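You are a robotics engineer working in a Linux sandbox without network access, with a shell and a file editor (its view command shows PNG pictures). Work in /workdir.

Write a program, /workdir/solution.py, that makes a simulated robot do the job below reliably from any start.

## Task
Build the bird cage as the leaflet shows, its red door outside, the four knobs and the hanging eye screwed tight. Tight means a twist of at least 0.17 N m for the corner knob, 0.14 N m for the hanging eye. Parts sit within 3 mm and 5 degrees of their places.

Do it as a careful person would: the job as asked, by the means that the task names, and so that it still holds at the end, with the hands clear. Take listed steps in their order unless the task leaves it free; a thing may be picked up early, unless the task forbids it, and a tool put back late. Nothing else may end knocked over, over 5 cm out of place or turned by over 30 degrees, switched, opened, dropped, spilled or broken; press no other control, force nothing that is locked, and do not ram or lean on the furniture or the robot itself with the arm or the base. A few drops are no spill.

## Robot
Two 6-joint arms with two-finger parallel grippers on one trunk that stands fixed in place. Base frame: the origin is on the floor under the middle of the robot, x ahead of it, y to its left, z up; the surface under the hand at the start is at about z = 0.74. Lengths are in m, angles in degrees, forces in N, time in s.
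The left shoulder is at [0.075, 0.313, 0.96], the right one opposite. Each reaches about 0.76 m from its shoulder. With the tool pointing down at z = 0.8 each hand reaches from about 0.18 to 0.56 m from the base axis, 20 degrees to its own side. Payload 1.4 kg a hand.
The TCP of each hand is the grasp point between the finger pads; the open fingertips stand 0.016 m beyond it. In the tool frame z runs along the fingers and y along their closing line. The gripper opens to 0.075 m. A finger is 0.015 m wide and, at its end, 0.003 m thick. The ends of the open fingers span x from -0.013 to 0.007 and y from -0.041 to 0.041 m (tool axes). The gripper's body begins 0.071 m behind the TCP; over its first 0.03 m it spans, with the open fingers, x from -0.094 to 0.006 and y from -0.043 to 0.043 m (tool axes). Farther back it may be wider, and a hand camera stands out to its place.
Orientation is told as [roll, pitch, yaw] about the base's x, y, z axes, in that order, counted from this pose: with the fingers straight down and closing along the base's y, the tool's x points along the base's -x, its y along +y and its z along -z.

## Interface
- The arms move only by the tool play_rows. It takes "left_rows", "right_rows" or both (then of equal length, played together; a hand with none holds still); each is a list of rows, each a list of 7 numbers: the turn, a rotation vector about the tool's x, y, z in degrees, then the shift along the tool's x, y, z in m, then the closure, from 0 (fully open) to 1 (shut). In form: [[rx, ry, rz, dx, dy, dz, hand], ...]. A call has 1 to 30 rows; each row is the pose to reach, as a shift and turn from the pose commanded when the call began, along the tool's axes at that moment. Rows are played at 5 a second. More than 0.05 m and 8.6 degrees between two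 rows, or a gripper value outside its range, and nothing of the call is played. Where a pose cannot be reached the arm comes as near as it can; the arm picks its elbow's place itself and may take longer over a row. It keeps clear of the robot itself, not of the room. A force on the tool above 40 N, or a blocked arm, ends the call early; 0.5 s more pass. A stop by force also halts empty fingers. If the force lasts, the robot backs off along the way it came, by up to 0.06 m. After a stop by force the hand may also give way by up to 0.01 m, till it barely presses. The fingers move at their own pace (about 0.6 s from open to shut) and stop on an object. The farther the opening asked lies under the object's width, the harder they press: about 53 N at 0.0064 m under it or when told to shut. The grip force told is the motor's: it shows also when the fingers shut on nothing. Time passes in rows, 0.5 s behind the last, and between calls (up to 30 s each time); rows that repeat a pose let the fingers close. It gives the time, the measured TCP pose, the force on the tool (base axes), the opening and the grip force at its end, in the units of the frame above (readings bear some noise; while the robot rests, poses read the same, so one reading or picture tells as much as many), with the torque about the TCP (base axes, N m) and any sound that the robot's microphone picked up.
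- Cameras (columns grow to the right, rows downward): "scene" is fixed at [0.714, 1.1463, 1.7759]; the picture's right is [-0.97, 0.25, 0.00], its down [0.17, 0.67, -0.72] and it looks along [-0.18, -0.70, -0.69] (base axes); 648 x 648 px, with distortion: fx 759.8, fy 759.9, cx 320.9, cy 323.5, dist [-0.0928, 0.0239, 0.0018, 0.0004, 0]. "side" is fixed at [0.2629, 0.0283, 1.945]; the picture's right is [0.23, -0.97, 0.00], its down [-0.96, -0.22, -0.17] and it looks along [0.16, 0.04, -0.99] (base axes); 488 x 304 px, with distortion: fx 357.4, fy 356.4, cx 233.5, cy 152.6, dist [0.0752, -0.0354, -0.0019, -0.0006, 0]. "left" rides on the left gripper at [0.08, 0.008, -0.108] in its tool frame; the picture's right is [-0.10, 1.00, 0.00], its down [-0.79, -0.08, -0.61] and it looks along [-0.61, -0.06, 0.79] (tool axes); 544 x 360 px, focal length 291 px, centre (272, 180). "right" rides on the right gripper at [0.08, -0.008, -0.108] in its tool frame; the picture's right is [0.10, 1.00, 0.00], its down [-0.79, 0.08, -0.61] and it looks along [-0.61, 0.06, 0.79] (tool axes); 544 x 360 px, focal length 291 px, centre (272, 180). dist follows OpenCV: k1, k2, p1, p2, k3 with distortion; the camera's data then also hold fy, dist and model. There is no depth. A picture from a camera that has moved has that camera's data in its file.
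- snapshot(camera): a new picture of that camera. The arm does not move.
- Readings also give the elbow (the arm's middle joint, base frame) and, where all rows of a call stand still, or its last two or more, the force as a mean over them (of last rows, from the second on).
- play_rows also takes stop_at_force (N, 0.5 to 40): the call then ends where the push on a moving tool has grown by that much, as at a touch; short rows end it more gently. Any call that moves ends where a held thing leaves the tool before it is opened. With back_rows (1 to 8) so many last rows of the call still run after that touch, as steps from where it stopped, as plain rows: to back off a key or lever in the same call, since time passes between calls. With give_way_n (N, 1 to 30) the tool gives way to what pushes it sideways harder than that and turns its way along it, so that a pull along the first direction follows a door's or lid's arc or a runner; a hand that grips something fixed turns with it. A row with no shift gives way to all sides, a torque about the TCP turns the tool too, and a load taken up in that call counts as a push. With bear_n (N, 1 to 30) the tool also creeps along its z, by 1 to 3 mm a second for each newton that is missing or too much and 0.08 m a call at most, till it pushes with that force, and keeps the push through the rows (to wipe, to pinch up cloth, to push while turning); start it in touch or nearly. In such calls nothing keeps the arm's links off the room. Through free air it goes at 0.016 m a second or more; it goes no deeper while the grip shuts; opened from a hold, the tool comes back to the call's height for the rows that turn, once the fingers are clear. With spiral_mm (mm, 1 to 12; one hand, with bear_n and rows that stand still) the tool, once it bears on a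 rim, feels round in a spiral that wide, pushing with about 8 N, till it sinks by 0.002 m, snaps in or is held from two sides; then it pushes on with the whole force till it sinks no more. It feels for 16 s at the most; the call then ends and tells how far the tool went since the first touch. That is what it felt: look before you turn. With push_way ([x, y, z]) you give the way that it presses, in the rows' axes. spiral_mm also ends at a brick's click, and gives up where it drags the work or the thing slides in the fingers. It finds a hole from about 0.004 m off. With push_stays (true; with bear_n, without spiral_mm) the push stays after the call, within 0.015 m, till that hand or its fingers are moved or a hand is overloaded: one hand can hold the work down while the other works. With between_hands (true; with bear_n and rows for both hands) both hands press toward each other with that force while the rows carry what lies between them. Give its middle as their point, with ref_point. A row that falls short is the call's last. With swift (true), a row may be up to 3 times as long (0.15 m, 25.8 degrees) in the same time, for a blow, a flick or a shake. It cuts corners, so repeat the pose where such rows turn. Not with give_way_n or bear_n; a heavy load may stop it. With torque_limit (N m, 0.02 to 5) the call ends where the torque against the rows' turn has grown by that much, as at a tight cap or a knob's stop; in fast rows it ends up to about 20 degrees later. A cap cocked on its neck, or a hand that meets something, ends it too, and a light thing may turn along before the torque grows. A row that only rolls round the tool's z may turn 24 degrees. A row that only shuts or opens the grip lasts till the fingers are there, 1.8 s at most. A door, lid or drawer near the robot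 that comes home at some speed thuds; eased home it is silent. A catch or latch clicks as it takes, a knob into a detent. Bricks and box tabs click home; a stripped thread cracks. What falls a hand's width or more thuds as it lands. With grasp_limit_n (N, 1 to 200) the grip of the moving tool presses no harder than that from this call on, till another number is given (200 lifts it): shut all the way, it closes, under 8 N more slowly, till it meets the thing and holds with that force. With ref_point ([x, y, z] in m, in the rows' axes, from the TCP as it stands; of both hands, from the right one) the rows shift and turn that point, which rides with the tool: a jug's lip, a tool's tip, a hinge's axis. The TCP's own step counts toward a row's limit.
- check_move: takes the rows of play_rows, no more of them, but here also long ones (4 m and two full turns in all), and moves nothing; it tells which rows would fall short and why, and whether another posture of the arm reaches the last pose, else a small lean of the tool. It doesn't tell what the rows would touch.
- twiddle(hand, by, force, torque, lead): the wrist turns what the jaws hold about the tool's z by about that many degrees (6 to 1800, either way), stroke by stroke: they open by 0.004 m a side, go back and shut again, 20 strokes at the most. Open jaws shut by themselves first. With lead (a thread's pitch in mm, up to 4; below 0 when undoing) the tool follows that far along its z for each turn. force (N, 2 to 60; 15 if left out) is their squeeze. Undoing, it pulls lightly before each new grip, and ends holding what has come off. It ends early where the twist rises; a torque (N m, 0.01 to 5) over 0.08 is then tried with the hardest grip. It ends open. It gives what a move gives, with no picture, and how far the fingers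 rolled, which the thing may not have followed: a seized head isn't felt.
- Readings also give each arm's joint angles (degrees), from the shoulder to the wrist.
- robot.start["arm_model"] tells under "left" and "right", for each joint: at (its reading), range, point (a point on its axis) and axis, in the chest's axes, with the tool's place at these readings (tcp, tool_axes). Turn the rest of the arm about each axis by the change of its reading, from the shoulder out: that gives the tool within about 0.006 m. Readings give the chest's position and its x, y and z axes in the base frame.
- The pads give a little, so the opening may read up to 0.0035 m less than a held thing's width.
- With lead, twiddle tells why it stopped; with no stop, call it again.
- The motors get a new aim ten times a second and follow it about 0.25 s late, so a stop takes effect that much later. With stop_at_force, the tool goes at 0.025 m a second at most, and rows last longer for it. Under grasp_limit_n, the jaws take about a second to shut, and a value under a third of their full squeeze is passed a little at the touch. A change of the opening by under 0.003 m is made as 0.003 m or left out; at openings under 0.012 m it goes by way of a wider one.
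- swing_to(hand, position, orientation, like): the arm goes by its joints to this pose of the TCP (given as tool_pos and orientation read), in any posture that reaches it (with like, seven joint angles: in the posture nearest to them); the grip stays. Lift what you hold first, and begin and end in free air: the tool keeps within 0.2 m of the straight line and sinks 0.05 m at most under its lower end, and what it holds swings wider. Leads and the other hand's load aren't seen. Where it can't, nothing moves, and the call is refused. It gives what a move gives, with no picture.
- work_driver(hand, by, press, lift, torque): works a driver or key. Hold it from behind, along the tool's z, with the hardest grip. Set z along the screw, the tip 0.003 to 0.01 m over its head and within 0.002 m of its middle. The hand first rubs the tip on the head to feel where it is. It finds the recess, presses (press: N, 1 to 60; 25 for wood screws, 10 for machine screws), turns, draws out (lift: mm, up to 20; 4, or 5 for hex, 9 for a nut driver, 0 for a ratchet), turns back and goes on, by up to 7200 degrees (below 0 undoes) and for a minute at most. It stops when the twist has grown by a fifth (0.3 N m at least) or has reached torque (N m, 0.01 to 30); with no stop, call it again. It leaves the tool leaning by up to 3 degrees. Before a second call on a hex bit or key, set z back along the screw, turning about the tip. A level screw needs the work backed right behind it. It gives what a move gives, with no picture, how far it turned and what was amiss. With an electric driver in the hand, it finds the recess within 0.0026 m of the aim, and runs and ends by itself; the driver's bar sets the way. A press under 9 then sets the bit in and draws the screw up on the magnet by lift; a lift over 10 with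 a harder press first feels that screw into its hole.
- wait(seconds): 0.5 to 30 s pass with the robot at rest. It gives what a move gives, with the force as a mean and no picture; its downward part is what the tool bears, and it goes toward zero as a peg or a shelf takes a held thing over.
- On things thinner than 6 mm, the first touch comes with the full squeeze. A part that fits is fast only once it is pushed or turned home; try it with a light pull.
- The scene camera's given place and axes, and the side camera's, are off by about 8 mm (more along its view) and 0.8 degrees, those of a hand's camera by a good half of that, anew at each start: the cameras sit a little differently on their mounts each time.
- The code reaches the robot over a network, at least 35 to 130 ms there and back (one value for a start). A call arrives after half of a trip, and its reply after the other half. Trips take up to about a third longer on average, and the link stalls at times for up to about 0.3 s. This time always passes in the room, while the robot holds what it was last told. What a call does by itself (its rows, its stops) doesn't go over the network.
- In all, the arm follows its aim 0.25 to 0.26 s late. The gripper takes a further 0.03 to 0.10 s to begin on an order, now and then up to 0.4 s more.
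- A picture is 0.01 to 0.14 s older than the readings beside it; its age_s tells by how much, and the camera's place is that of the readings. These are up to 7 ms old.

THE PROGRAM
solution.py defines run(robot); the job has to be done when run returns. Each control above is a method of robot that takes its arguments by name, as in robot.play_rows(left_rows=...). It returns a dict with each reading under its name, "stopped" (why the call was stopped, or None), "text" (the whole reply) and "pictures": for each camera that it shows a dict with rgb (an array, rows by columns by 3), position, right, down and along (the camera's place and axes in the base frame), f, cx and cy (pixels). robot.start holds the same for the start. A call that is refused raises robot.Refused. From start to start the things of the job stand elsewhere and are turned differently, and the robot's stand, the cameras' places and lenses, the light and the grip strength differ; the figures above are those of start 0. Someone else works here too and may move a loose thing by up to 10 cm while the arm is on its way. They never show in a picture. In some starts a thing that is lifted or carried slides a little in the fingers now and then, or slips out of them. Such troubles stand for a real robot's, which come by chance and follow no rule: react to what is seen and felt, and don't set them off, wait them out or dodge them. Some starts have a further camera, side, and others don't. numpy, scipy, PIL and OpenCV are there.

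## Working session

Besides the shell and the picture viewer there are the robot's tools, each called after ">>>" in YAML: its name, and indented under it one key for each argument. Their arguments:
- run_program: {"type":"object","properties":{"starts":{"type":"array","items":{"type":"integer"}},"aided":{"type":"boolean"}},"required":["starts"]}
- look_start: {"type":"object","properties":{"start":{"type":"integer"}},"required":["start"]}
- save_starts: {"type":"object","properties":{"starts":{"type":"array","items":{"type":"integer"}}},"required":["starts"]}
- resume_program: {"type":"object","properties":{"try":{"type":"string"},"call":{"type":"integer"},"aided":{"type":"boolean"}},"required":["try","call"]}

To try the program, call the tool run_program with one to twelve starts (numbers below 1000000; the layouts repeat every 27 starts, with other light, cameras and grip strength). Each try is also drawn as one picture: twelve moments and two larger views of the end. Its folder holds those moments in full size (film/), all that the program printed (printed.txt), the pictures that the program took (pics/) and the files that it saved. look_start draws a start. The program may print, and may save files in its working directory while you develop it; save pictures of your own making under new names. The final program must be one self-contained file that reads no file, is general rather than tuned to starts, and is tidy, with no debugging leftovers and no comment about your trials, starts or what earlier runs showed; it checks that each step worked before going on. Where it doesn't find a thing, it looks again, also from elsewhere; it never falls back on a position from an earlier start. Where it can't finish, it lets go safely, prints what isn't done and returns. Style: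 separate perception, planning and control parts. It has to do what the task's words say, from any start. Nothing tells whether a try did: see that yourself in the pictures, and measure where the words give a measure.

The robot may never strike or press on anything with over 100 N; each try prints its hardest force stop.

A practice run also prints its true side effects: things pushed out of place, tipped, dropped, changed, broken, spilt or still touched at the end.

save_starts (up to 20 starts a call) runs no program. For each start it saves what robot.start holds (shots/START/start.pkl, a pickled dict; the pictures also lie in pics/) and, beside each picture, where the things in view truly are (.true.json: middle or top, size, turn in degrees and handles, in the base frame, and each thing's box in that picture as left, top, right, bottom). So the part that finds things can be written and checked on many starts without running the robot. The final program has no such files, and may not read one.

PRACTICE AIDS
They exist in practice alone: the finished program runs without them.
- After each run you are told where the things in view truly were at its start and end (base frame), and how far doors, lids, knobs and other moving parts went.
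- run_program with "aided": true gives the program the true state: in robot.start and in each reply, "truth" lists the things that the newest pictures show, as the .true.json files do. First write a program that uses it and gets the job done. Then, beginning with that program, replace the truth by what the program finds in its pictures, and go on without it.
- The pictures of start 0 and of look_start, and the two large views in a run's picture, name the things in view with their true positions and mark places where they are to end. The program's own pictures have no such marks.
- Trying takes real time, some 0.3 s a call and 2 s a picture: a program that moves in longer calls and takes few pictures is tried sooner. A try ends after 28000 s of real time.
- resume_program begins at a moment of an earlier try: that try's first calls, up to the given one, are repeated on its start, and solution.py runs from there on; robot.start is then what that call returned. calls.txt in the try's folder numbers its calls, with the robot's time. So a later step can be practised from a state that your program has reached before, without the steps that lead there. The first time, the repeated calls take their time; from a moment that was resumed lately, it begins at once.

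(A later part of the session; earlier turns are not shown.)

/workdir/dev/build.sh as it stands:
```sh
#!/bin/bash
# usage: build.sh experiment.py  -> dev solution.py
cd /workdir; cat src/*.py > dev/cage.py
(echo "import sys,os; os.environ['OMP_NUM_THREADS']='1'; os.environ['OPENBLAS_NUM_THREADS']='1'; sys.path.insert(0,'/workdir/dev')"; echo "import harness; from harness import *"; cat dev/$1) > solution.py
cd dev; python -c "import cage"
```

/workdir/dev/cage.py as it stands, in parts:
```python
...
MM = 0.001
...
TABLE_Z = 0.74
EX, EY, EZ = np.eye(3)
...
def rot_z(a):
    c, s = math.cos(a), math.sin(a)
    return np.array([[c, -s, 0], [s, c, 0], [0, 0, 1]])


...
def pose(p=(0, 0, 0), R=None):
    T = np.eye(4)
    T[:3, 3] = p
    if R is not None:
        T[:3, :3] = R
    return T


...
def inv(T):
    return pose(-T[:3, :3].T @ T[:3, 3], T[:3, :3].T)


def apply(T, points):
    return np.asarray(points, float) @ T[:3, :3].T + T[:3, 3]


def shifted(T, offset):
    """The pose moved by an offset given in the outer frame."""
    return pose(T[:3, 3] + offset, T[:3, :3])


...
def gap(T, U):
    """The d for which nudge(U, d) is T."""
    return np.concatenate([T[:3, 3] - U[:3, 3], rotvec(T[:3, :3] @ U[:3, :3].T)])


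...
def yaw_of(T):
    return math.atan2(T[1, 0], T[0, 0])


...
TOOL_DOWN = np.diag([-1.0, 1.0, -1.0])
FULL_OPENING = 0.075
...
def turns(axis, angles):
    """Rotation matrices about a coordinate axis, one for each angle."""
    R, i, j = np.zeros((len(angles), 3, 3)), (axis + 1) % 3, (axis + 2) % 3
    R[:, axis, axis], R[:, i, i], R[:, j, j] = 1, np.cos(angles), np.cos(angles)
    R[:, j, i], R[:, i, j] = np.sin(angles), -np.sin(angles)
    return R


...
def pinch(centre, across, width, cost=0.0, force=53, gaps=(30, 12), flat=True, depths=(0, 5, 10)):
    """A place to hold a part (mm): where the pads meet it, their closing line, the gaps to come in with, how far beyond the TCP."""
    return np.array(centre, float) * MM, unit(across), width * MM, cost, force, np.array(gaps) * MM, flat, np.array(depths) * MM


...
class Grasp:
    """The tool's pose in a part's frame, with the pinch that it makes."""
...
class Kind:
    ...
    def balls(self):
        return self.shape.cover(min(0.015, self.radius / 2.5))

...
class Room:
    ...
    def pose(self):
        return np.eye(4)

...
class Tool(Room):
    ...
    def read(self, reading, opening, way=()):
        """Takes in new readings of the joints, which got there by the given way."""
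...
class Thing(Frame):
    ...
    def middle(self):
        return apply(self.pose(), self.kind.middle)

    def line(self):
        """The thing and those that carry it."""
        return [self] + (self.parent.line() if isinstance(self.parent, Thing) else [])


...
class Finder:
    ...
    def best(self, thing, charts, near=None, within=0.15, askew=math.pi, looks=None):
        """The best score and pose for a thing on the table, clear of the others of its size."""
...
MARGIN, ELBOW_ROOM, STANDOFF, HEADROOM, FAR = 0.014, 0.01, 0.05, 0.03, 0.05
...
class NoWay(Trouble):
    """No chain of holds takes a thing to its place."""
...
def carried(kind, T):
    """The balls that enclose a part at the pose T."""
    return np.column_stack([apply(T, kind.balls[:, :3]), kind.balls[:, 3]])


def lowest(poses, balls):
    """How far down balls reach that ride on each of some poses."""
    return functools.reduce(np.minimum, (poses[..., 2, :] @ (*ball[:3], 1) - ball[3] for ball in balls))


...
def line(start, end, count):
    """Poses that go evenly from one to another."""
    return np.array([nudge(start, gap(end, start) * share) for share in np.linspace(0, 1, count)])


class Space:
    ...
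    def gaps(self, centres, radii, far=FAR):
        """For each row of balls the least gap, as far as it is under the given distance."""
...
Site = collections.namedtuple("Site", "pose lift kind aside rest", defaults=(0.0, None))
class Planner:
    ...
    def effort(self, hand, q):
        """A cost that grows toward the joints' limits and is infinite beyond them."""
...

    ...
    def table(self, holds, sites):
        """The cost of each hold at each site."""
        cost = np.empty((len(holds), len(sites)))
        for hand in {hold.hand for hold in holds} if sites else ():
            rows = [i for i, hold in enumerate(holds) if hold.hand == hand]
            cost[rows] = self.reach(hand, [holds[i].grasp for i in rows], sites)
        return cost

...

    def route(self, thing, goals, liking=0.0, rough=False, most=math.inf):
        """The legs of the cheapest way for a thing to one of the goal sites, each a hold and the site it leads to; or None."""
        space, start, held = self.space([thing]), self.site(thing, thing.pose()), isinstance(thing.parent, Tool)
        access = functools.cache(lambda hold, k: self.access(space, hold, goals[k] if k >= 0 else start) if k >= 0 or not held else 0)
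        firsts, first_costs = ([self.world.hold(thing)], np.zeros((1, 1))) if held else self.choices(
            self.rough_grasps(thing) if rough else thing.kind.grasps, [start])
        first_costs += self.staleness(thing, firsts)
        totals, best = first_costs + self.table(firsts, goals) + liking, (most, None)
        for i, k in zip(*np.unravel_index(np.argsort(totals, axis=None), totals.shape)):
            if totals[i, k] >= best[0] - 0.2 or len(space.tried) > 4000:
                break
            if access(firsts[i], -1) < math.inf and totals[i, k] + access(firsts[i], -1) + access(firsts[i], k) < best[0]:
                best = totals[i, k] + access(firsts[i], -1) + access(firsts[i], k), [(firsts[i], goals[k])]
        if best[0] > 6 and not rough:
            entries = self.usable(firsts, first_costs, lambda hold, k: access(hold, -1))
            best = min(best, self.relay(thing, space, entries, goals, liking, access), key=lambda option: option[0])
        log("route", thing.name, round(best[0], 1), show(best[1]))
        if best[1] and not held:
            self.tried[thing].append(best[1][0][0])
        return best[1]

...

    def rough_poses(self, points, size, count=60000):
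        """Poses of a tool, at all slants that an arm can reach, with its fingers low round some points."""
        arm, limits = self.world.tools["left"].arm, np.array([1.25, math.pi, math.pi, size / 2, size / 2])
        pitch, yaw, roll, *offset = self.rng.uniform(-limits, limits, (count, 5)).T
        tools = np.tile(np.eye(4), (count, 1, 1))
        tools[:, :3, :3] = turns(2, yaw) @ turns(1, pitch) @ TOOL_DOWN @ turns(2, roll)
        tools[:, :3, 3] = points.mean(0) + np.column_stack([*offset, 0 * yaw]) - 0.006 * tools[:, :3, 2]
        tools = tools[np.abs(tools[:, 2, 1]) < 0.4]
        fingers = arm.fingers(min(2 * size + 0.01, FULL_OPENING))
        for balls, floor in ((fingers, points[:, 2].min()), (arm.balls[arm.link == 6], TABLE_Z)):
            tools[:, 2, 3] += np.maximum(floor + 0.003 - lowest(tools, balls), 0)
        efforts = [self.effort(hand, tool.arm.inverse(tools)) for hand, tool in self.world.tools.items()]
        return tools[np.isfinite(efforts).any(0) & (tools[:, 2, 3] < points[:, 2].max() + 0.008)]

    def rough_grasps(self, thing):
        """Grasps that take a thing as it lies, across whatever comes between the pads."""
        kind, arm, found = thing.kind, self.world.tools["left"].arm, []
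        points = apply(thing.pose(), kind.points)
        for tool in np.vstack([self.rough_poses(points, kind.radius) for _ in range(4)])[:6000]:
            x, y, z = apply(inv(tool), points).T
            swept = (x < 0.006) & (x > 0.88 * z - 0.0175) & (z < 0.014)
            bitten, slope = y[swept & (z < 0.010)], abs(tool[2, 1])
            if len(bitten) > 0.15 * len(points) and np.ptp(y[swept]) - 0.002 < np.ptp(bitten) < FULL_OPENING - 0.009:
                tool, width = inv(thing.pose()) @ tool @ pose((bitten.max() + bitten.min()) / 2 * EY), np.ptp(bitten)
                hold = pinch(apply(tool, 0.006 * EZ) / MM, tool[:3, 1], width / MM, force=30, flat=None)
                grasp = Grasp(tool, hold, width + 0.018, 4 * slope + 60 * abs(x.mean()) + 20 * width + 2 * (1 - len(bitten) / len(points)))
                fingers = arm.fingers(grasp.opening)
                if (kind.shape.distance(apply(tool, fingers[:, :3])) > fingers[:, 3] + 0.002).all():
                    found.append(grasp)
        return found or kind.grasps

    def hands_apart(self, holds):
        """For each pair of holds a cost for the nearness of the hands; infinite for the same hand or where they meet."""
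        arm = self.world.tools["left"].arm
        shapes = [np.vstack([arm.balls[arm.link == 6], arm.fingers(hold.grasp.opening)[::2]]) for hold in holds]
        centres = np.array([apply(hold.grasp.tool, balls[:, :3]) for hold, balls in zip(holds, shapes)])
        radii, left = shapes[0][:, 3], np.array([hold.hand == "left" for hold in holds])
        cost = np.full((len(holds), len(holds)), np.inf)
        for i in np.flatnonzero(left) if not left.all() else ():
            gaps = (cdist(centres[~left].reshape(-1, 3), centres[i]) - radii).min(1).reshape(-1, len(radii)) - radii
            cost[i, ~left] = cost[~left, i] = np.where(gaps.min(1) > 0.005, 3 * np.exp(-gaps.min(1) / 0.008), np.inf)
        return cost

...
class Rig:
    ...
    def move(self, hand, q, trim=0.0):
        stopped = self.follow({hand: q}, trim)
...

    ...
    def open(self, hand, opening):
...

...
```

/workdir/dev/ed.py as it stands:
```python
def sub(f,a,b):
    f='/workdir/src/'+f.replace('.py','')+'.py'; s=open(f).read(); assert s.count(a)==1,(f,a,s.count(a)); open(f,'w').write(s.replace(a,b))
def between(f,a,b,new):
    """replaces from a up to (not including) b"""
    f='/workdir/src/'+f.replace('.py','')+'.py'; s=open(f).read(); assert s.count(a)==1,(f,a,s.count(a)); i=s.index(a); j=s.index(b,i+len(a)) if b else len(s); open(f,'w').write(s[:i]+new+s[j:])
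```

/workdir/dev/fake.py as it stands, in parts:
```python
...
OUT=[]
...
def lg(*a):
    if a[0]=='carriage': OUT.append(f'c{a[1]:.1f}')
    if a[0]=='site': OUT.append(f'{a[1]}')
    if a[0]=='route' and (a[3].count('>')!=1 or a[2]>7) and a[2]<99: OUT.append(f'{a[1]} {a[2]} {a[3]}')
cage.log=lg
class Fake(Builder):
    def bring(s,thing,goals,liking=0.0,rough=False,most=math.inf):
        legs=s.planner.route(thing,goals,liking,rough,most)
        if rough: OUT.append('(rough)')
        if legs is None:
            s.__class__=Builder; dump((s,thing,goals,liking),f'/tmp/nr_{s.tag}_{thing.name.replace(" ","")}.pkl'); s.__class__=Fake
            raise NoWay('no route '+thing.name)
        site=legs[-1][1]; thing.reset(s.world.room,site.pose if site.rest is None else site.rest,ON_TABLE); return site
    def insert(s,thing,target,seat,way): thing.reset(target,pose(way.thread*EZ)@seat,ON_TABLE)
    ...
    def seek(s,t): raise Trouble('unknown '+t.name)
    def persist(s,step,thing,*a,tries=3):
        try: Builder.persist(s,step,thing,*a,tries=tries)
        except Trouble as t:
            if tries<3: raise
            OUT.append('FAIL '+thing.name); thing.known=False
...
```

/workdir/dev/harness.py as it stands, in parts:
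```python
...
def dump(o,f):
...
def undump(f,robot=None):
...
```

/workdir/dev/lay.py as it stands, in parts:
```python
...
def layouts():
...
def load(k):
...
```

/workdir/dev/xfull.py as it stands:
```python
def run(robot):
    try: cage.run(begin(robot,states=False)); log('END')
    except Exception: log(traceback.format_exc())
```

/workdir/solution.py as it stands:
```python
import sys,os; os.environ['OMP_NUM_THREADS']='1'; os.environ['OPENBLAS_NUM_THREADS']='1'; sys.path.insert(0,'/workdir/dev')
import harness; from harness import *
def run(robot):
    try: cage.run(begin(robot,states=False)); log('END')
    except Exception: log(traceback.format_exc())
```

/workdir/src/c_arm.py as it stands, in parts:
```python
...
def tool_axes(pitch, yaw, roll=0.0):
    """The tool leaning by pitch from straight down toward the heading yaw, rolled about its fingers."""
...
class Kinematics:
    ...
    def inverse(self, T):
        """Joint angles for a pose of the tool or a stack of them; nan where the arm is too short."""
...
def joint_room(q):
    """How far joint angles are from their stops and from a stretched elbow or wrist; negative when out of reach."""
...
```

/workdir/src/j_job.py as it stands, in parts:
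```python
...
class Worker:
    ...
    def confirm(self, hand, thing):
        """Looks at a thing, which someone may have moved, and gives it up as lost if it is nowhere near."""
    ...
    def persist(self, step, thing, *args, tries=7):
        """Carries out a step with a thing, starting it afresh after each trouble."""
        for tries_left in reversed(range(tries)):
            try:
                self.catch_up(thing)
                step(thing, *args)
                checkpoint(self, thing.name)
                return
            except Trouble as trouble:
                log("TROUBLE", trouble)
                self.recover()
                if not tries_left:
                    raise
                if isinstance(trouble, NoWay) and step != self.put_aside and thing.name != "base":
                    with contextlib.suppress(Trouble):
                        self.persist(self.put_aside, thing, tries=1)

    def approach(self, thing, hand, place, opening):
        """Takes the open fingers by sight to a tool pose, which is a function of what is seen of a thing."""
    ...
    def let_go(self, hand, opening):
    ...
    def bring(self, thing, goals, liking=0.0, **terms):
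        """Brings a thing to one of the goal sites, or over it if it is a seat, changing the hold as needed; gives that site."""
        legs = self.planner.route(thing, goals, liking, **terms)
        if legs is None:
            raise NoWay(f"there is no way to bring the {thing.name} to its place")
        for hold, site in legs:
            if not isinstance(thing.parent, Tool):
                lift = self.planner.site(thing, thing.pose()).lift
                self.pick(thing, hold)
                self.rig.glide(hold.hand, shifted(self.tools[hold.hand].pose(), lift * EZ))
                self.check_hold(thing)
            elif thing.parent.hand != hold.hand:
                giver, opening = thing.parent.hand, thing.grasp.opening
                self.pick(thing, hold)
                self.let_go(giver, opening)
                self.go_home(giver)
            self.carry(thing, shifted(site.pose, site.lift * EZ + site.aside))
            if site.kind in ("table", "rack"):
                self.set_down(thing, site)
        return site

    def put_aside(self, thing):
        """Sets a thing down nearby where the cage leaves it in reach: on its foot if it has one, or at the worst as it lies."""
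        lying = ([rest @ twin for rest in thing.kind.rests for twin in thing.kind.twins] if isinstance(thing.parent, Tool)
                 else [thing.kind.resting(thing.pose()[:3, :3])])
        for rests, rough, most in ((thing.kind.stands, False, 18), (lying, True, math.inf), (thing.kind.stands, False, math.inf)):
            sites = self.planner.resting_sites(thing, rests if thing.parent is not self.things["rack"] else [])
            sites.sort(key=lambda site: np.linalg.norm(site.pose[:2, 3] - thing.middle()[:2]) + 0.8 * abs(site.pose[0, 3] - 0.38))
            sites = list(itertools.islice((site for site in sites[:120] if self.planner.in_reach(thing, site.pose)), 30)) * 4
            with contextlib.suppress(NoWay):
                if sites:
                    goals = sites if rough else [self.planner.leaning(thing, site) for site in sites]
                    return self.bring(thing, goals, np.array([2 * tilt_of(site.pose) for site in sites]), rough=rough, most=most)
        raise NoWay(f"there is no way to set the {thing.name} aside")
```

```bash
cd /workdir/dev; python - <<'E'
import cv2,numpy as np,glob
ims=[]
for r in ('034_start42','039_start51','039_start52'):
    im=cv2.imread(f'/workdir/runs/{r}/pics/000_scene.png'); ims.append(cv2.resize(im[200:520,170:490],None,fx=1.7,fy=1.7,interpolation=cv2.INTER_CUBIC))
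cv2.imwrite('/workdir/tmp/a.png',np.hstack(ims))
E
cat > t.py <<'E'
from lay import *
for k in (15,24,25):
    w,thing,goals,liking=undump(f'/tmp/nr_{k}_door.pkl'); P=w.planner; arm=w.tools['left'].arm
    print(k,'door',(thing.middle()*1e3).round(),'yaw',round(yaw_of(thing.pose())/DEG),'leaflet',w.things['leaflet'].pose()[:2,3].round(3),'errors',(w.tools['left'].errors[0]/DEG).round(1))
    m=thing.middle()
    for pitch in (30,40,50,60,70,80):
        o=[]
        for yaw in range(-60,61,20):
            T=pose((m[0],m[1],TABLE_Z+.008),tool_axes(pitch*DEG,yaw*DEG)); q=arm.inverse(T)
            o.append(f"{joint_room(q)/DEG:5.1f}/{(lowest(T,arm.balls[arm.link==6])-TABLE_Z)*1e3:3.0f}")
        print('  ',pitch,*o)
E
python t.py; grep -n "def tool_axes" -A4 ../src/*.py; sed -n 1,72p ../src/c_arm.py | grep -n "LIMITS\|balls\|BALLS" | head -20
```

```text
15 door [732. 455. 744.] yaw 150 leaflet [0.71 0.17] errors [ 0.  -0.3  0.8 -1.9  2.8 -7.6]
   30 -57.3/ 47 -57.3/ 47 -57.3/ 47 -57.3/ 47 -57.3/ 47 -57.3/ 47 -57.3/ 47
   40 -57.3/ 23 -57.3/ 23 -57.3/ 23 -57.3/ 23 -57.3/ 23 -57.3/ 23 -57.3/ 23
   50 -57.3/ -3 -57.3/ -3 -57.3/ -3 -57.3/ -3 -57.3/ -3 -57.3/ -3 -57.3/ -3
   60 -57.3/-28 -57.3/-28 -57.3/-28  10.7/-28  12.4/-28   4.0/-28 -57.3/-28
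   70 -57.3/-53 -57.3/-53   7.3/-53  17.3/-53  18.6/-53  13.0/-53 -57.3/-53
   80 -57.3/-77 -57.3/-77  11.0/-77  19.7/-77  20.9/-77  15.7/-77 -57.3/-77
24 door [744. 384. 744.] yaw -158 leaflet [0.75 0.07] errors [ 0.2  0.5 -0.1 -2.7  0.8  2. ]
   30 -57.3/ 47 -57.3/ 47 -57.3/ 47 -57.3/ 47 -57.3/ 47 -57.3/ 47 -57.3/ 47
   40 -57.3/ 23 -57.3/ 23 -57.3/ 23 -57.3/ 23 -57.3/ 23 -57.3/ 23 -57.3/ 23
   50 -57.3/ -3 -57.3/ -3 -57.3/ -3 -57.3/ -3 -57.3/ -3 -57.3/ -3 -57.3/ -3
   60 -57.3/-28 -57.3/-28   2.1/-28  11.8/-28  10.4/-28 -57.3/-28 -57.3/-28
   70 -57.3/-53 -57.3/-53  12.3/-53  18.3/-53  17.2/-53   7.5/-53 -57.3/-53
   80 -57.3/-77 -57.3/-77  15.2/-77  20.7/-77  19.7/-77  11.2/-77 -57.3/-77
25 door [739. 379. 744.] yaw 180 leaflet [0.84 0.11] errors [-0.1  0.4 -0.3  0.7 -0.2 -2.5]
   30 -57.3/ 47 -57.3/ 47 -57.3/ 47 -57.3/ 47 -57.3/ 47 -57.3/ 47 -57.3/ 47
   40 -57.3/ 23 -57.3/ 23 -57.3/ 23 -57.3/ 23 -57.3/ 23 -57.3/ 23 -57.3/ 23
   50 -57.3/ -3 -57.3/ -3 -57.3/ -3   5.1/ -3   2.9/ -3 -57.3/ -3 -57.3/ -3
   60 -57.3/-28 -57.3/-28  10.8/-28  16.9/-28  15.9/-28   5.9/-28 -57.3/-28
   70 -57.3/-53 -57.3/-53  17.2/-53  22.2/-53  21.3/-53  13.9/-53 -57.3/-53
   80 -57.3/-77   3.9/-77  19.5/-77  24.3/-77  23.5/-77  16.5/-77 -57.3/-77
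../src/c_arm.py:19:def tool_axes(pitch, yaw, roll=0.0):
../src/c_arm.py-20-    """The tool leaning by pitch from straight down toward the heading yaw, rolled about its fingers."""
../src/c_arm.py-21-    return rot_z(yaw) @ rot_y(-pitch) @ TOOL_DOWN @ rot_z(roll)
../src/c_arm.py-22-
../src/c_arm.py-23-
4:LIMITS = np.array([[-148, 173], [-88, 118], [2, 175], [-88, 88], [2, 178], [-118, 118]]) * DEG
37:    """One arm's joints, and its links as balls."""
49:        self.link = np.concatenate([np.full(len(balls), link) for link, balls in links])
50:        self.balls = np.vstack([balls for _, balls in links]) * MM
```

View /workdir/tmp/a.png

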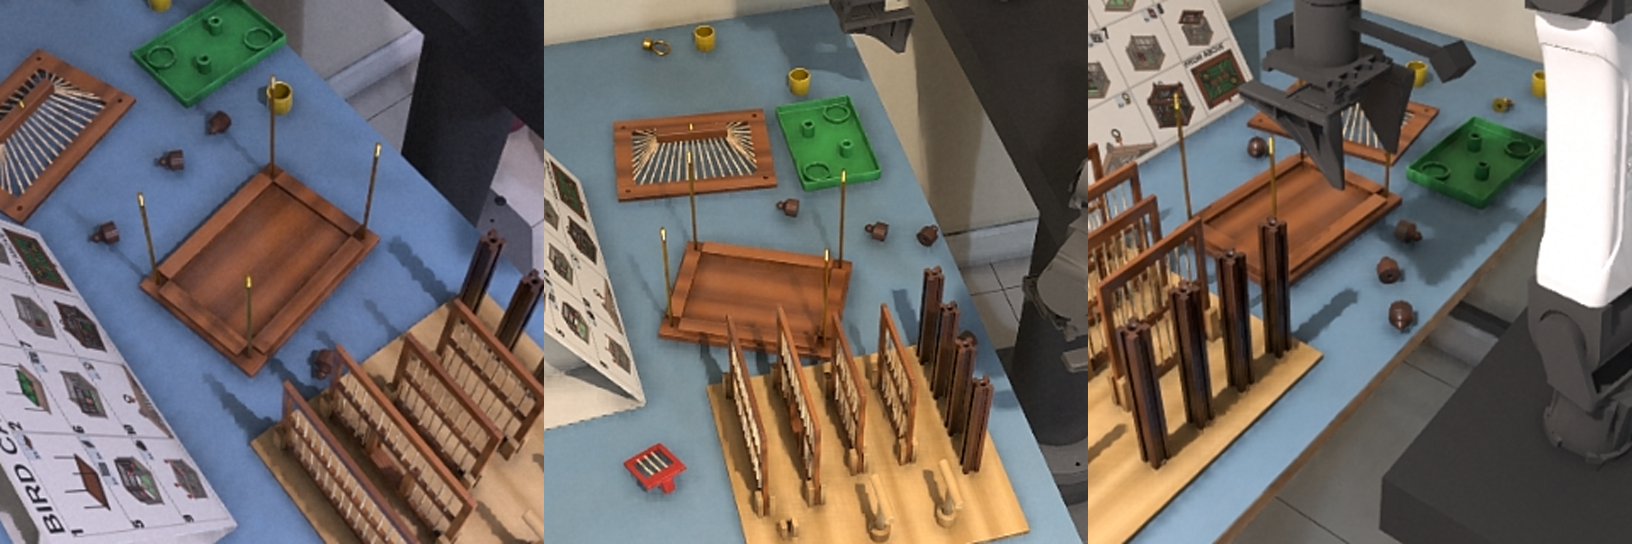

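```bash
cd /workdir/dev; sed -n 1,62p ../src/c_arm.py; sed -n 84,121p ../src/c_arm.py; cat > t.py <<'E'
from lay import *
for k in (15,24,25,4,14):
    w=load(k); thing=w.things['door']; arm=w.tools['left'].arm; m=thing.middle()
    hd=math.atan2(m[1]-.313,m[0]-.075); o=[]
    for pitch in range(40,60,2):
        T=pose((m[0]-.01,m[1],TABLE_Z+.018),tool_axes(pitch*DEG,hd)); q=arm.inverse(T)
        o.append(f"{pitch}:{q[2]/DEG:.0f}/{(lowest(T,arm.balls[arm.link==6])-TABLE_Z)*1e3:.0f}")
    print(k,*o)
E
python t.py
```

```text
# ---------------------------------------------------------------------------- geometry: the arms

LIMITS = np.array([[-148, 173], [-88, 118], [2, 175], [-88, 88], [2, 178], [-118, 118]]) * DEG
UPPER_ARM, FOREARM, WRIST_LINK = 0.264, np.array([-0.06, 0, 0.245]), 0.0741
WRIST_TO_TCP = np.array([0.044, 0, 0.1663])
TOOL_DOWN = np.diag([-1.0, 1.0, -1.0])
FULL_OPENING = 0.075
# A finger's profile in mm: z, x of the straight edge, x of the flared edge, thickness, pad's setback.
FINGER = np.array([
    (13.8, 6.6, -5.4, 2.5, 0.2), (10.8, 6.5, -7.7, 3.3, 0.15), (5.8, 6.4, -12.4, 4.2, 0.15), (-2.2, 6.4, -19.8, 5.65, 0.35),
    (-12.2, 6.5, -28.2, 7.4, 0.9), (-22.2, 6.7, -37.1, 11.4, 1.5), (-32.2, 6.7, -44.8, 15.55, 1.8),
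    (-44.2, 6.8, -53.5, 20.6, 1.9), (-56.0, 6.8, -88.0, 24.0, 1.9)])
# The links' masses: link, centre of mass, kg.
MASSES = ((1, (0, 0, 0.13), 0.6), (2, (-0.05, 0, 0.12), 0.6), (3, (0, 0, 0.04), 0.35), (5, (0, 0, 0), 0.35),
          (6, (-0.04, 0, -0.11), 0.7))


def tool_axes(pitch, yaw, roll=0.0):
    """The tool leaning by pitch from straight down toward the heading yaw, rolled about its fingers."""
    return rot_z(yaw) @ rot_y(-pitch) @ TOOL_DOWN @ rot_z(roll)


def turns(axis, angles):
    """Rotation matrices about a coordinate axis, one for each angle."""
    R, i, j = np.zeros((len(angles), 3, 3)), (axis + 1) % 3, (axis + 2) % 3
    R[:, axis, axis], R[:, i, i], R[:, j, j] = 1, np.cos(angles), np.cos(angles)
    R[:, j, i], R[:, i, j] = np.sin(angles), -np.sin(angles)
    return R


def chain(a, b, radius, count):
    return [(*p, radius) for p in np.linspace(a, b, count)]


class Kinematics:
    """One arm's joints, and its links as balls."""

    def __init__(self, hand):
        self.side = 1 if hand == "left" else -1
        self.foot = pose((0.06, 0.3 * self.side, 0.96))
        self.mount = pose((0.0797, 0.0077 * self.side, -0.1085), Rotation.from_matrix([
            (-0.0975 * self.side, -0.787, -0.6092), (0.9952, -0.077 * self.side, -0.0597 * self.side),
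            (0, -0.6121, 0.7907)]).as_matrix())
        body = [(x, y, -84, 20) for x in (-77, -44, -11) for y in (-27, 0, 27)] + [(-44, 0, z, 31) for z in (-118, -145, -172)]
        body += [(-82, 0, -110, 16), (88, 8 * self.side, -118, 19)] + chain((-8, 0, -121), (70, 7 * self.side, -119), 7, 8)
        links = [(1, chain((0, 0, 60), (0, 0, 264), 47, 5)), (2, chain((-45, 0, 30), (-60, 0, 215), 38, 6)),
                 (3, [(0, -12, 0, 36), (0, 12, 0, 36), (-52, 0, 30, 26), (-60, 0, 72, 36)]), (6, body)]
        self.link = np.concatenate([np.full(len(balls), link) for link, balls in links])
        self.balls = np.vstack([balls for _, balls in links]) * MM
        finger = []
        for z in (12.8, 9.5, 5.8, 1.5, -4, -11, -20, -31, -44, -57):
            front, back, thick = (np.interp(-z, -FINGER[:, 0], FINGER[:, k]) for k in (1, 2, 3))
            count = int((front - back) / max(thick, 5)) + 1
            finger += chain((front - thick / 2, thick / 2, z), (back + thick / 2, thick / 2, z), thick / 2, count)
        self.finger = np.array(finger + [(-6, 12, -72, 13), (-44, 12, -72, 13), (-80, 12, -72, 13)]) * MM

    def frames(self, q):
        """For rows of joint angles, the axes and origins of the six links and the tool."""
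        q = np.atleast_2d(q)
        R = [self.foot[:3, :3] @ turns(2, -self.side * q[:, 0])]
        p = [np.tile(self.foot[:3, 3], (len(q), 1))]
    def jacobian(self, q):
        """The tool's shift and turn for each joint's turn."""
        R, p = self.frames(q)
        axes = self.axes(R)[0]
        return np.vstack([np.cross(axes, p[0, 6] - p[0, :6]).T, axes.T])

    def weight(self, q):
        """The torque that the arm's own weight puts on each joint."""
        R, p = self.frames(q)
        axes, torque = self.axes(R), np.zeros((len(R), 6))
        for link, centre, mass in MASSES:
            arms = (p[:, link] + R[:, link] @ centre)[:, None] - p[:, :6]
            torque += (axes * np.cross(arms, -9.8 * mass * EZ)).sum(2) * (np.arange(6) <= link)
        return torque.reshape(np.shape(q))

    def inverse(self, T):
        """Joint angles for a pose of the tool or a stack of them; nan where the arm is too short."""
        stack = inv(self.foot) @ T.reshape(-1, 4, 4)
        wrist = stack[:, :3, 3] - stack[:, :3, :3] @ WRIST_TO_TCP
        heading = np.arctan2(wrist[:, 1], wrist[:, 0])
        R = turns(2, -heading) @ stack[:, :3, :3]
        sway = np.arccos(np.clip(-self.side * R[:, 1, 2], -1, 1))
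        lean = wrap(np.arctan2(R[:, 0, 2], R[:, 2, 2]) - 2.2) + 2.2
        rest = turns(0, self.side * sway) @ turns(1, -lean) @ R @ rot_x(-self.side * math.pi / 2)
        out = np.hypot(wrist[:, 0], wrist[:, 1]) - 0.02 - WRIST_LINK * np.sin(lean)
        up, fore = wrist[:, 2] - WRIST_LINK * np.cos(lean), np.linalg.norm(FOREARM)
        cos = (out ** 2 + up ** 2 - UPPER_ARM ** 2 - fore ** 2) / (2 * UPPER_ARM * fore)
        bend = np.where(np.abs(cos) <= 1, np.arccos(np.clip(cos, -1, 1)), np.nan)
        shoulder = np.arctan2(out, up) - np.arctan2(fore * np.sin(bend), UPPER_ARM + fore * np.cos(bend))
        elbow = bend + math.atan2(-FOREARM[0], FOREARM[2])
        q = np.stack([-self.side * heading, shoulder, elbow, lean - shoulder - elbow, sway,
                      np.arctan2(rest[:, 0, 2], rest[:, 0, 0])], 1)
        return q.reshape(T.shape[:-2] + (6,))

    def fingers(self, opening):
        one = self.finger + (0, opening / 2, 0, 0)
        return np.vstack([one, one * (1, -1, 1, 1)])

15 40:nan/33 42:nan/28 44:nan/23 46:nan/18 48:nan/13 50:29/7 52:37/2 54:43/-3 56:48/-8 58:51/-13
24 40:nan/33 42:nan/28 44:nan/23 46:nan/18 48:nan/13 50:27/7 52:36/2 54:42/-3 56:47/-8 58:51/-13
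25 40:nan/33 42:nan/28 44:nan/23 46:29/18 48:38/13 50:44/7 52:49/2 54:53/-3 56:57/-8 58:60/-13
4 40:47/33 42:52/28 44:57/23 46:61/18 48:65/13 50:68/7 52:71/2 54:74/-3 56:76/-8 58:78/-13
14 40:32/33 42:40/28 44:47/23 46:52/18 48:56/13 50:60/7 52:63/2 54:67/-3 56:69/-8 58:72/-13
```

```bash
cd /workdir/dev; python - <<'E'
from ed import *
sub('h_plan','''    def route(self, thing, goals, liking=0.0, rough=False, most=math.inf):
        """The legs of the cheapest way for a thing to one of the goal sites, each a hold and the site it leads to; or None."""''',
'''    def route(self, thing, goals, liking=0.0, makeshifts=None, most=math.inf):
        """The legs of the cheapest way for a thing to one of the goal sites, each a hold and the site it leads to.

        With makeshifts, a function that makes grasps for a thing as it lies, the way has a single leg."""''')
sub('h_plan','self.rough_grasps(thing) if rough else thing.kind.grasps','makeshifts(thing) if makeshifts else thing.kind.grasps')
sub('h_plan','if best[0] > 6 and not rough:','if best[0] > 6 and not makeshifts:')
sub('h_plan','''        if best[1] and not held:
            self.tried[thing].append(best[1][0][0])
''','''        if best[1] is None:
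            raise NoWay(f"there is no way to bring the {thing.name} to its place")
        self.tried[thing].append(best[1][0][0])
''')
sub('h_plan','''        self.tried[thing].append(best[1][0][0])
''','''        self.tried[thing] += [] if held else [best[1][0][0]]
''')
between('h_plan','    def rough_poses(','    def rough_grasps(','''    def slants(self, point, depth, count=60000):
        """Poses of a tool, at slants of all sorts, that have a point so far beyond the TCP."""
        pitch, yaw, roll = self.rng.uniform(-1, 1, (3, count)) * ((1.25,), (math.pi,), (math.pi,))
        tools = np.tile(np.eye(4), (count, 1, 1))
        tools[:, :3, :3] = turns(2, yaw) @ turns(1, pitch) @ TOOL_DOWN @ turns(2, roll)
        tools[:, :3, 3] = point - depth * tools[:, :3, 2]
        return tools

    def reachable(self, tools):
        return tools[np.isfinite([self.effort(hand, tool.arm.inverse(tools)) for hand, tool in self.world.tools.items()]).any(0)]

    def rough_poses(self, points, size):
        """Poses of a tool that an arm can reach, with its fingers low round some points."""
        arm, tools = self.world.tools["left"].arm, self.slants(points.mean(0), 0.006)
        tools = tools[np.abs(tools[:, 2, 1]) < 0.4]
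        tools[:, :2, 3] += self.rng.uniform(-size / 2, size / 2, (len(tools), 2))
        fingers = arm.fingers(min(2 * size + 0.01, FULL_OPENING))
        for balls, floor in ((fingers, points[:, 2].min()), (arm.balls[arm.link == 6], TABLE_Z)):
            tools[:, 2, 3] += np.maximum(floor + 0.003 - lowest(tools, balls), 0)
        return self.reachable(tools[tools[:, 2, 3] < points[:, 2].max() + 0.008])

''')
sub('h_plan','''    def hands_apart(''','''    def touches(self, thing):
        """Grasps that only set the tips of the shut fingers on top of a thing's middle, the steeper the better."""
        points, hold = apply(thing.pose(), thing.kind.points), pinch(thing.kind.middle / MM, EY, 0)
        top = points[np.argmax(points[:, 2] - 3 * np.linalg.norm(points[:, :2] - thing.middle()[:2], axis=1))]
        return [Grasp(inv(thing.pose()) @ tool, hold, 0.0, 4 + 4 * tool[2, 2])
                for tool in self.reachable(self.slants(top + 0.004 * EZ, 0.014))[:800]]

    def drags(self, thing):
        """Sites that a thing can be slid to, and for each a cost for being far from the arms or near to other things."""
        T, space = thing.pose(), self.space([thing, self.world.things["table"]])
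        balls, sites, costs = carried(thing.kind, T), [], []
        for angle, length in itertools.product(np.arange(16) * math.pi / 8, (0.03, 0.04, 0.05, 0.06)):
            shift = rot_z(angle) @ EX * length
            gaps, (x, y, _) = space.gaps(balls[:, :3] + np.linspace(0.3, 1, 6)[:, None, None] * shift, balls[:, 3]), thing.middle() + shift
            if gaps.min() > 0 and x > self.world.things["table"].pose()[0, 3] - 0.3:
                sites.append(Site(shifted(T, shift - 0.004 * EZ), 0.03, "table"))
                costs.append(100 * max(math.hypot(x - 0.06, abs(y) - 0.3), 0.5) - 50 + 40 * (FAR - gaps[-1]))
        return sites, np.array(costs)

    def hands_apart(''')
sub('h_plan','''        for hand in {hold.hand for hold in holds} if sites else ():''','''        for hand in {hold.hand for hold in holds} if sites else ():''')
sub('j_job','''        legs = self.planner.route(thing, goals, liking, **terms)
        if legs is None:
            raise NoWay(f"there is no way to bring the {thing.name} to its place")
        for hold, site in legs:
''','''        for hold, site in self.planner.route(thing, goals, liking, **terms):
''')
sub('j_job','''        for rests, rough, most in ((thing.kind.stands, False, 18), (lying, True, math.inf), (thing.kind.stands, False, math.inf)):''',
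'''        for rests, rough, most in ((thing.kind.stands, None, 18), (lying, self.planner.rough_grasps, math.inf),
                                   (thing.kind.stands, None, math.inf)):''')
sub('j_job','rough=rough, most=most)','makeshifts=rough, most=most)')
sub('j_job','''        raise NoWay(f"there is no way to set the {thing.name} aside")''','''        raise NoWay(f"there is no way to set the {thing.name} aside")

    def rake(self, thing):
        """Drags a small thing that no hand can take, under the tips of the shut fingers, to where it may be taken."""
        start = thing.pose()
        [((hand, grasp), site)] = self.planner.route(thing, *self.planner.drags(thing), makeshifts=self.planner.touches)
        shift = (site.pose - start)[:3, 3] * (1, 1, 0)
        self.approach(thing, hand, lambda: thing.pose() @ grasp.tool, 0.0)
        way = [shifted(thing.pose() @ grasp.tool, step) for step in (0 * EZ, -0.009 * EZ, shift - 0.009 * EZ, shift + 0.03 * EZ)]
        self.rig.move(hand, np.vstack([self.rig.line(hand, a, b, 0.006) for a, b in zip(way, way[1:])]))
        thing.local = shifted(thing.local, shift)
        self.let_go(hand, FULL_OPENING / 2)
        self.confirm(hand, thing)
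        log("raked", shift * 1000, mm(gap(thing.pose(), start)))

    def dislodge(self, thing):
        """Gets a thing that has no way to its place to lie elsewhere."""
        try:
            self.persist(self.put_aside, thing, tries=1)
        except NoWay:
            if thing.parent is self.world.room and thing.kind.radius < 0.06:
                self.persist(self.rake, thing, tries=1)''')
sub('j_job','''                if isinstance(trouble, NoWay) and step != self.put_aside and thing.name != "base":
                    with contextlib.suppress(Trouble):
                        self.persist(self.put_aside, thing, tries=1)
''','''                if isinstance(trouble, NoWay) and step != self.put_aside and thing.name != "base":
                    with contextlib.suppress(Trouble):
                        self.dislodge(thing)
''')
E
python - <<'E'
import re
s=open('/workdir/dev/fake.py').read()
a=s.index('    def bring('); b=s.index("        site=legs[-1][1]")
s=s[:a]+'''    def rake(s,thing):
        [(h,site)]=s.planner.route(thing,*s.planner.drags(thing),makeshifts=s.planner.touches); OUT.append(f'RAKE {((site.pose-thing.pose())[:2,3]*1e3).round()}'); thing.local=shifted(site.pose,.004*EZ)
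    def bring(s,thing,goals,liking=0.0,**k):
        if k.get('makeshifts'): OUT.append('(rough)')
        try: legs=s.planner.route(thing,goals,liking,**k)
        except NoWay:
            s.__class__=Builder; dump((s,thing,goals,liking),f'/tmp/nr_{s.tag}_{thing.name.replace(" ","")}.pkl'); s.__class__=Fake
            raise
'''+s[b:]
s=s.replace("def persist(s,step,thing,*a,tries=3)","def persist(s,step,thing,*a,tries=5)").replace("and a[2]<99","and a[3]!='NONE'")
open('/workdir/dev/fake.py','w').write(s)
E
./build.sh xfull.py; (python fake.py 15 25 > ../tmp/f1.txt 2>&1 &  python fake.py 24 14 7 > ../tmp/f2.txt 2>&1; wait); cat ../tmp/f1.txt ../tmp/f2.txt | cut -c1-700
```

```text
15 56s r140 l110 r150 l140 l90 | [0.4 0. ];k4 9.7 lp45>T rp49>T;c1.4;Bl[10  7 15]p45 r[-10  -7  15]p45 up35;(rough);door 20.3 lp50>T;RAKE [-35. -35.];(rough);door 9.1 lp49>T;door 6.7 lp77>air rp15;k2 5.1 rp15>T rp75;k1 7.1 lp45>T lp90;k3 8.1 rp15>T rp60;eye 12.3 rp19>T rp11>T rp75
25 32s r130 r140 l110 l140 r90 | [0.4 0. ];(rough);k1 8.4 lp45>T;k4 7.0 rp52>T rp3>T;tray 8.1 lp75>air rp45>T;c1.2;Bl[10 -7 15]p45 r[-10   7  15]p45 up55;doorway 8.1 lp106>air rp60;(rough);door 18.4 lp44>T;RAKE [-50.   0.];(rough);door 8.4 lp40>T;door 7.3 lp59>air rp30
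24 38s l90 r130 r140 l140 r90 | [ 0.4  -0.01];k1 13.0 rp56>air lp9>T;k2 7.5 rp49>T rp6>T;c4.6;Bl[-10   7  15]p45 r[-10  -7  15]p60 up35;doorway 7.5 lp46>air rp45;(rough);door 19.1 lp46>T;RAKE [-50.   0.];(rough);door 12.5 lp41>T;door 6.8 lp89>air rp0
14 55s r130 l90 r150 l140 l90 | [0.4  0.02];(rough);k2 8.4 lp46>T;c0.9;Bl[10 -7 15]p60 r[-10   7  15]p30 up35;doorway 7.3 lp34>air rp45;(rough);door 12.4 lp43>T;door 12.8 lp39>T lp75>air rp30;k3 6.6 lp45>T rp45;eye 6.8 rp34>T rp75
7 60s r130 l110 r140 l150 l90 | [0.4 0. ];k2 7.1 rp49>T lp3>T;k3 7.4 lp20>T lp20>T;(rough);k4 9.7 lp11>T;c0.8;Bl[10 -7 15]p45 r[-10   7  15]p30 up35;doorway 7.7 lp107>air rp45;(rough);door 8.6 lp47>T;door 7.4 lp96>air rp0
```

```bash
cd /workdir/dev; cat smoke.py | head -12; timeout 300 python smoke.py 2>&1 | tail -5 | cut -c1-200; cat ../solution.py
```

```text
"""a robot that follows its rows exactly and sees nothing: smoke test"""
from env import *
cage.log=lambda *a:print(R.n,*a) if V else 0; cage.mm=mm; cage.show=show; cage.tru=lambda *a:''; cage.checkpoint=lambda *a:0
V=True
class Ideal:
    class Refused(Exception): pass
    def __init__(s,w): s.w=w; s.n=0; s.T={h:w.rig.nominal[h].forward(w.rig.aim[h]) for h in HANDS}; s.op={h:w.tools[h].opening for h in HANDS}; s.width=.0236; s.stops=[]; s.rows=0
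    def reply(s,stopped=None):
        s.n+=1; r={'stopped':stopped}
        for h in HANDS: r|={h+'_tool_pos':s.T[h][:3,3],h+'_orientation':Rotation.from_matrix(s.T[h][:3,:3]@TOOL_DOWN).as_euler('xyz',degrees=True),h+'_opening':s.op[h],h+'_contact_force':[0,0,0],h+'_wrist_torque':[0,0,.05]}
        return r
    def wait(s,**k): return s.reply()
40    poor True 11 0.0
40    retry 11 leaflet 0.0 0.0
40   judge [array([0., 0.]), array([0., 0.])]
the knob 1 is not in its seat
['tray', 'cup 1', 'cup 2', 'perch 1', 'perch 2', 'post 1', 'post 2', 'post 3', 'post 4', 'short 1', 'short 2', 'long', 'doorway', 'door', 'roof', 'knob 1', 'knob 2', 'knob 4', 'knob 3', 'eye']
import sys,os; os.environ['OMP_NUM_THREADS']='1'; os.environ['OPENBLAS_NUM_THREADS']='1'; sys.path.insert(0,'/workdir/dev')
import harness; from harness import *
def run(robot):
    try: cage.run(begin(robot,states=False)); log('END')
    except Exception: log(traceback.format_exc())
```

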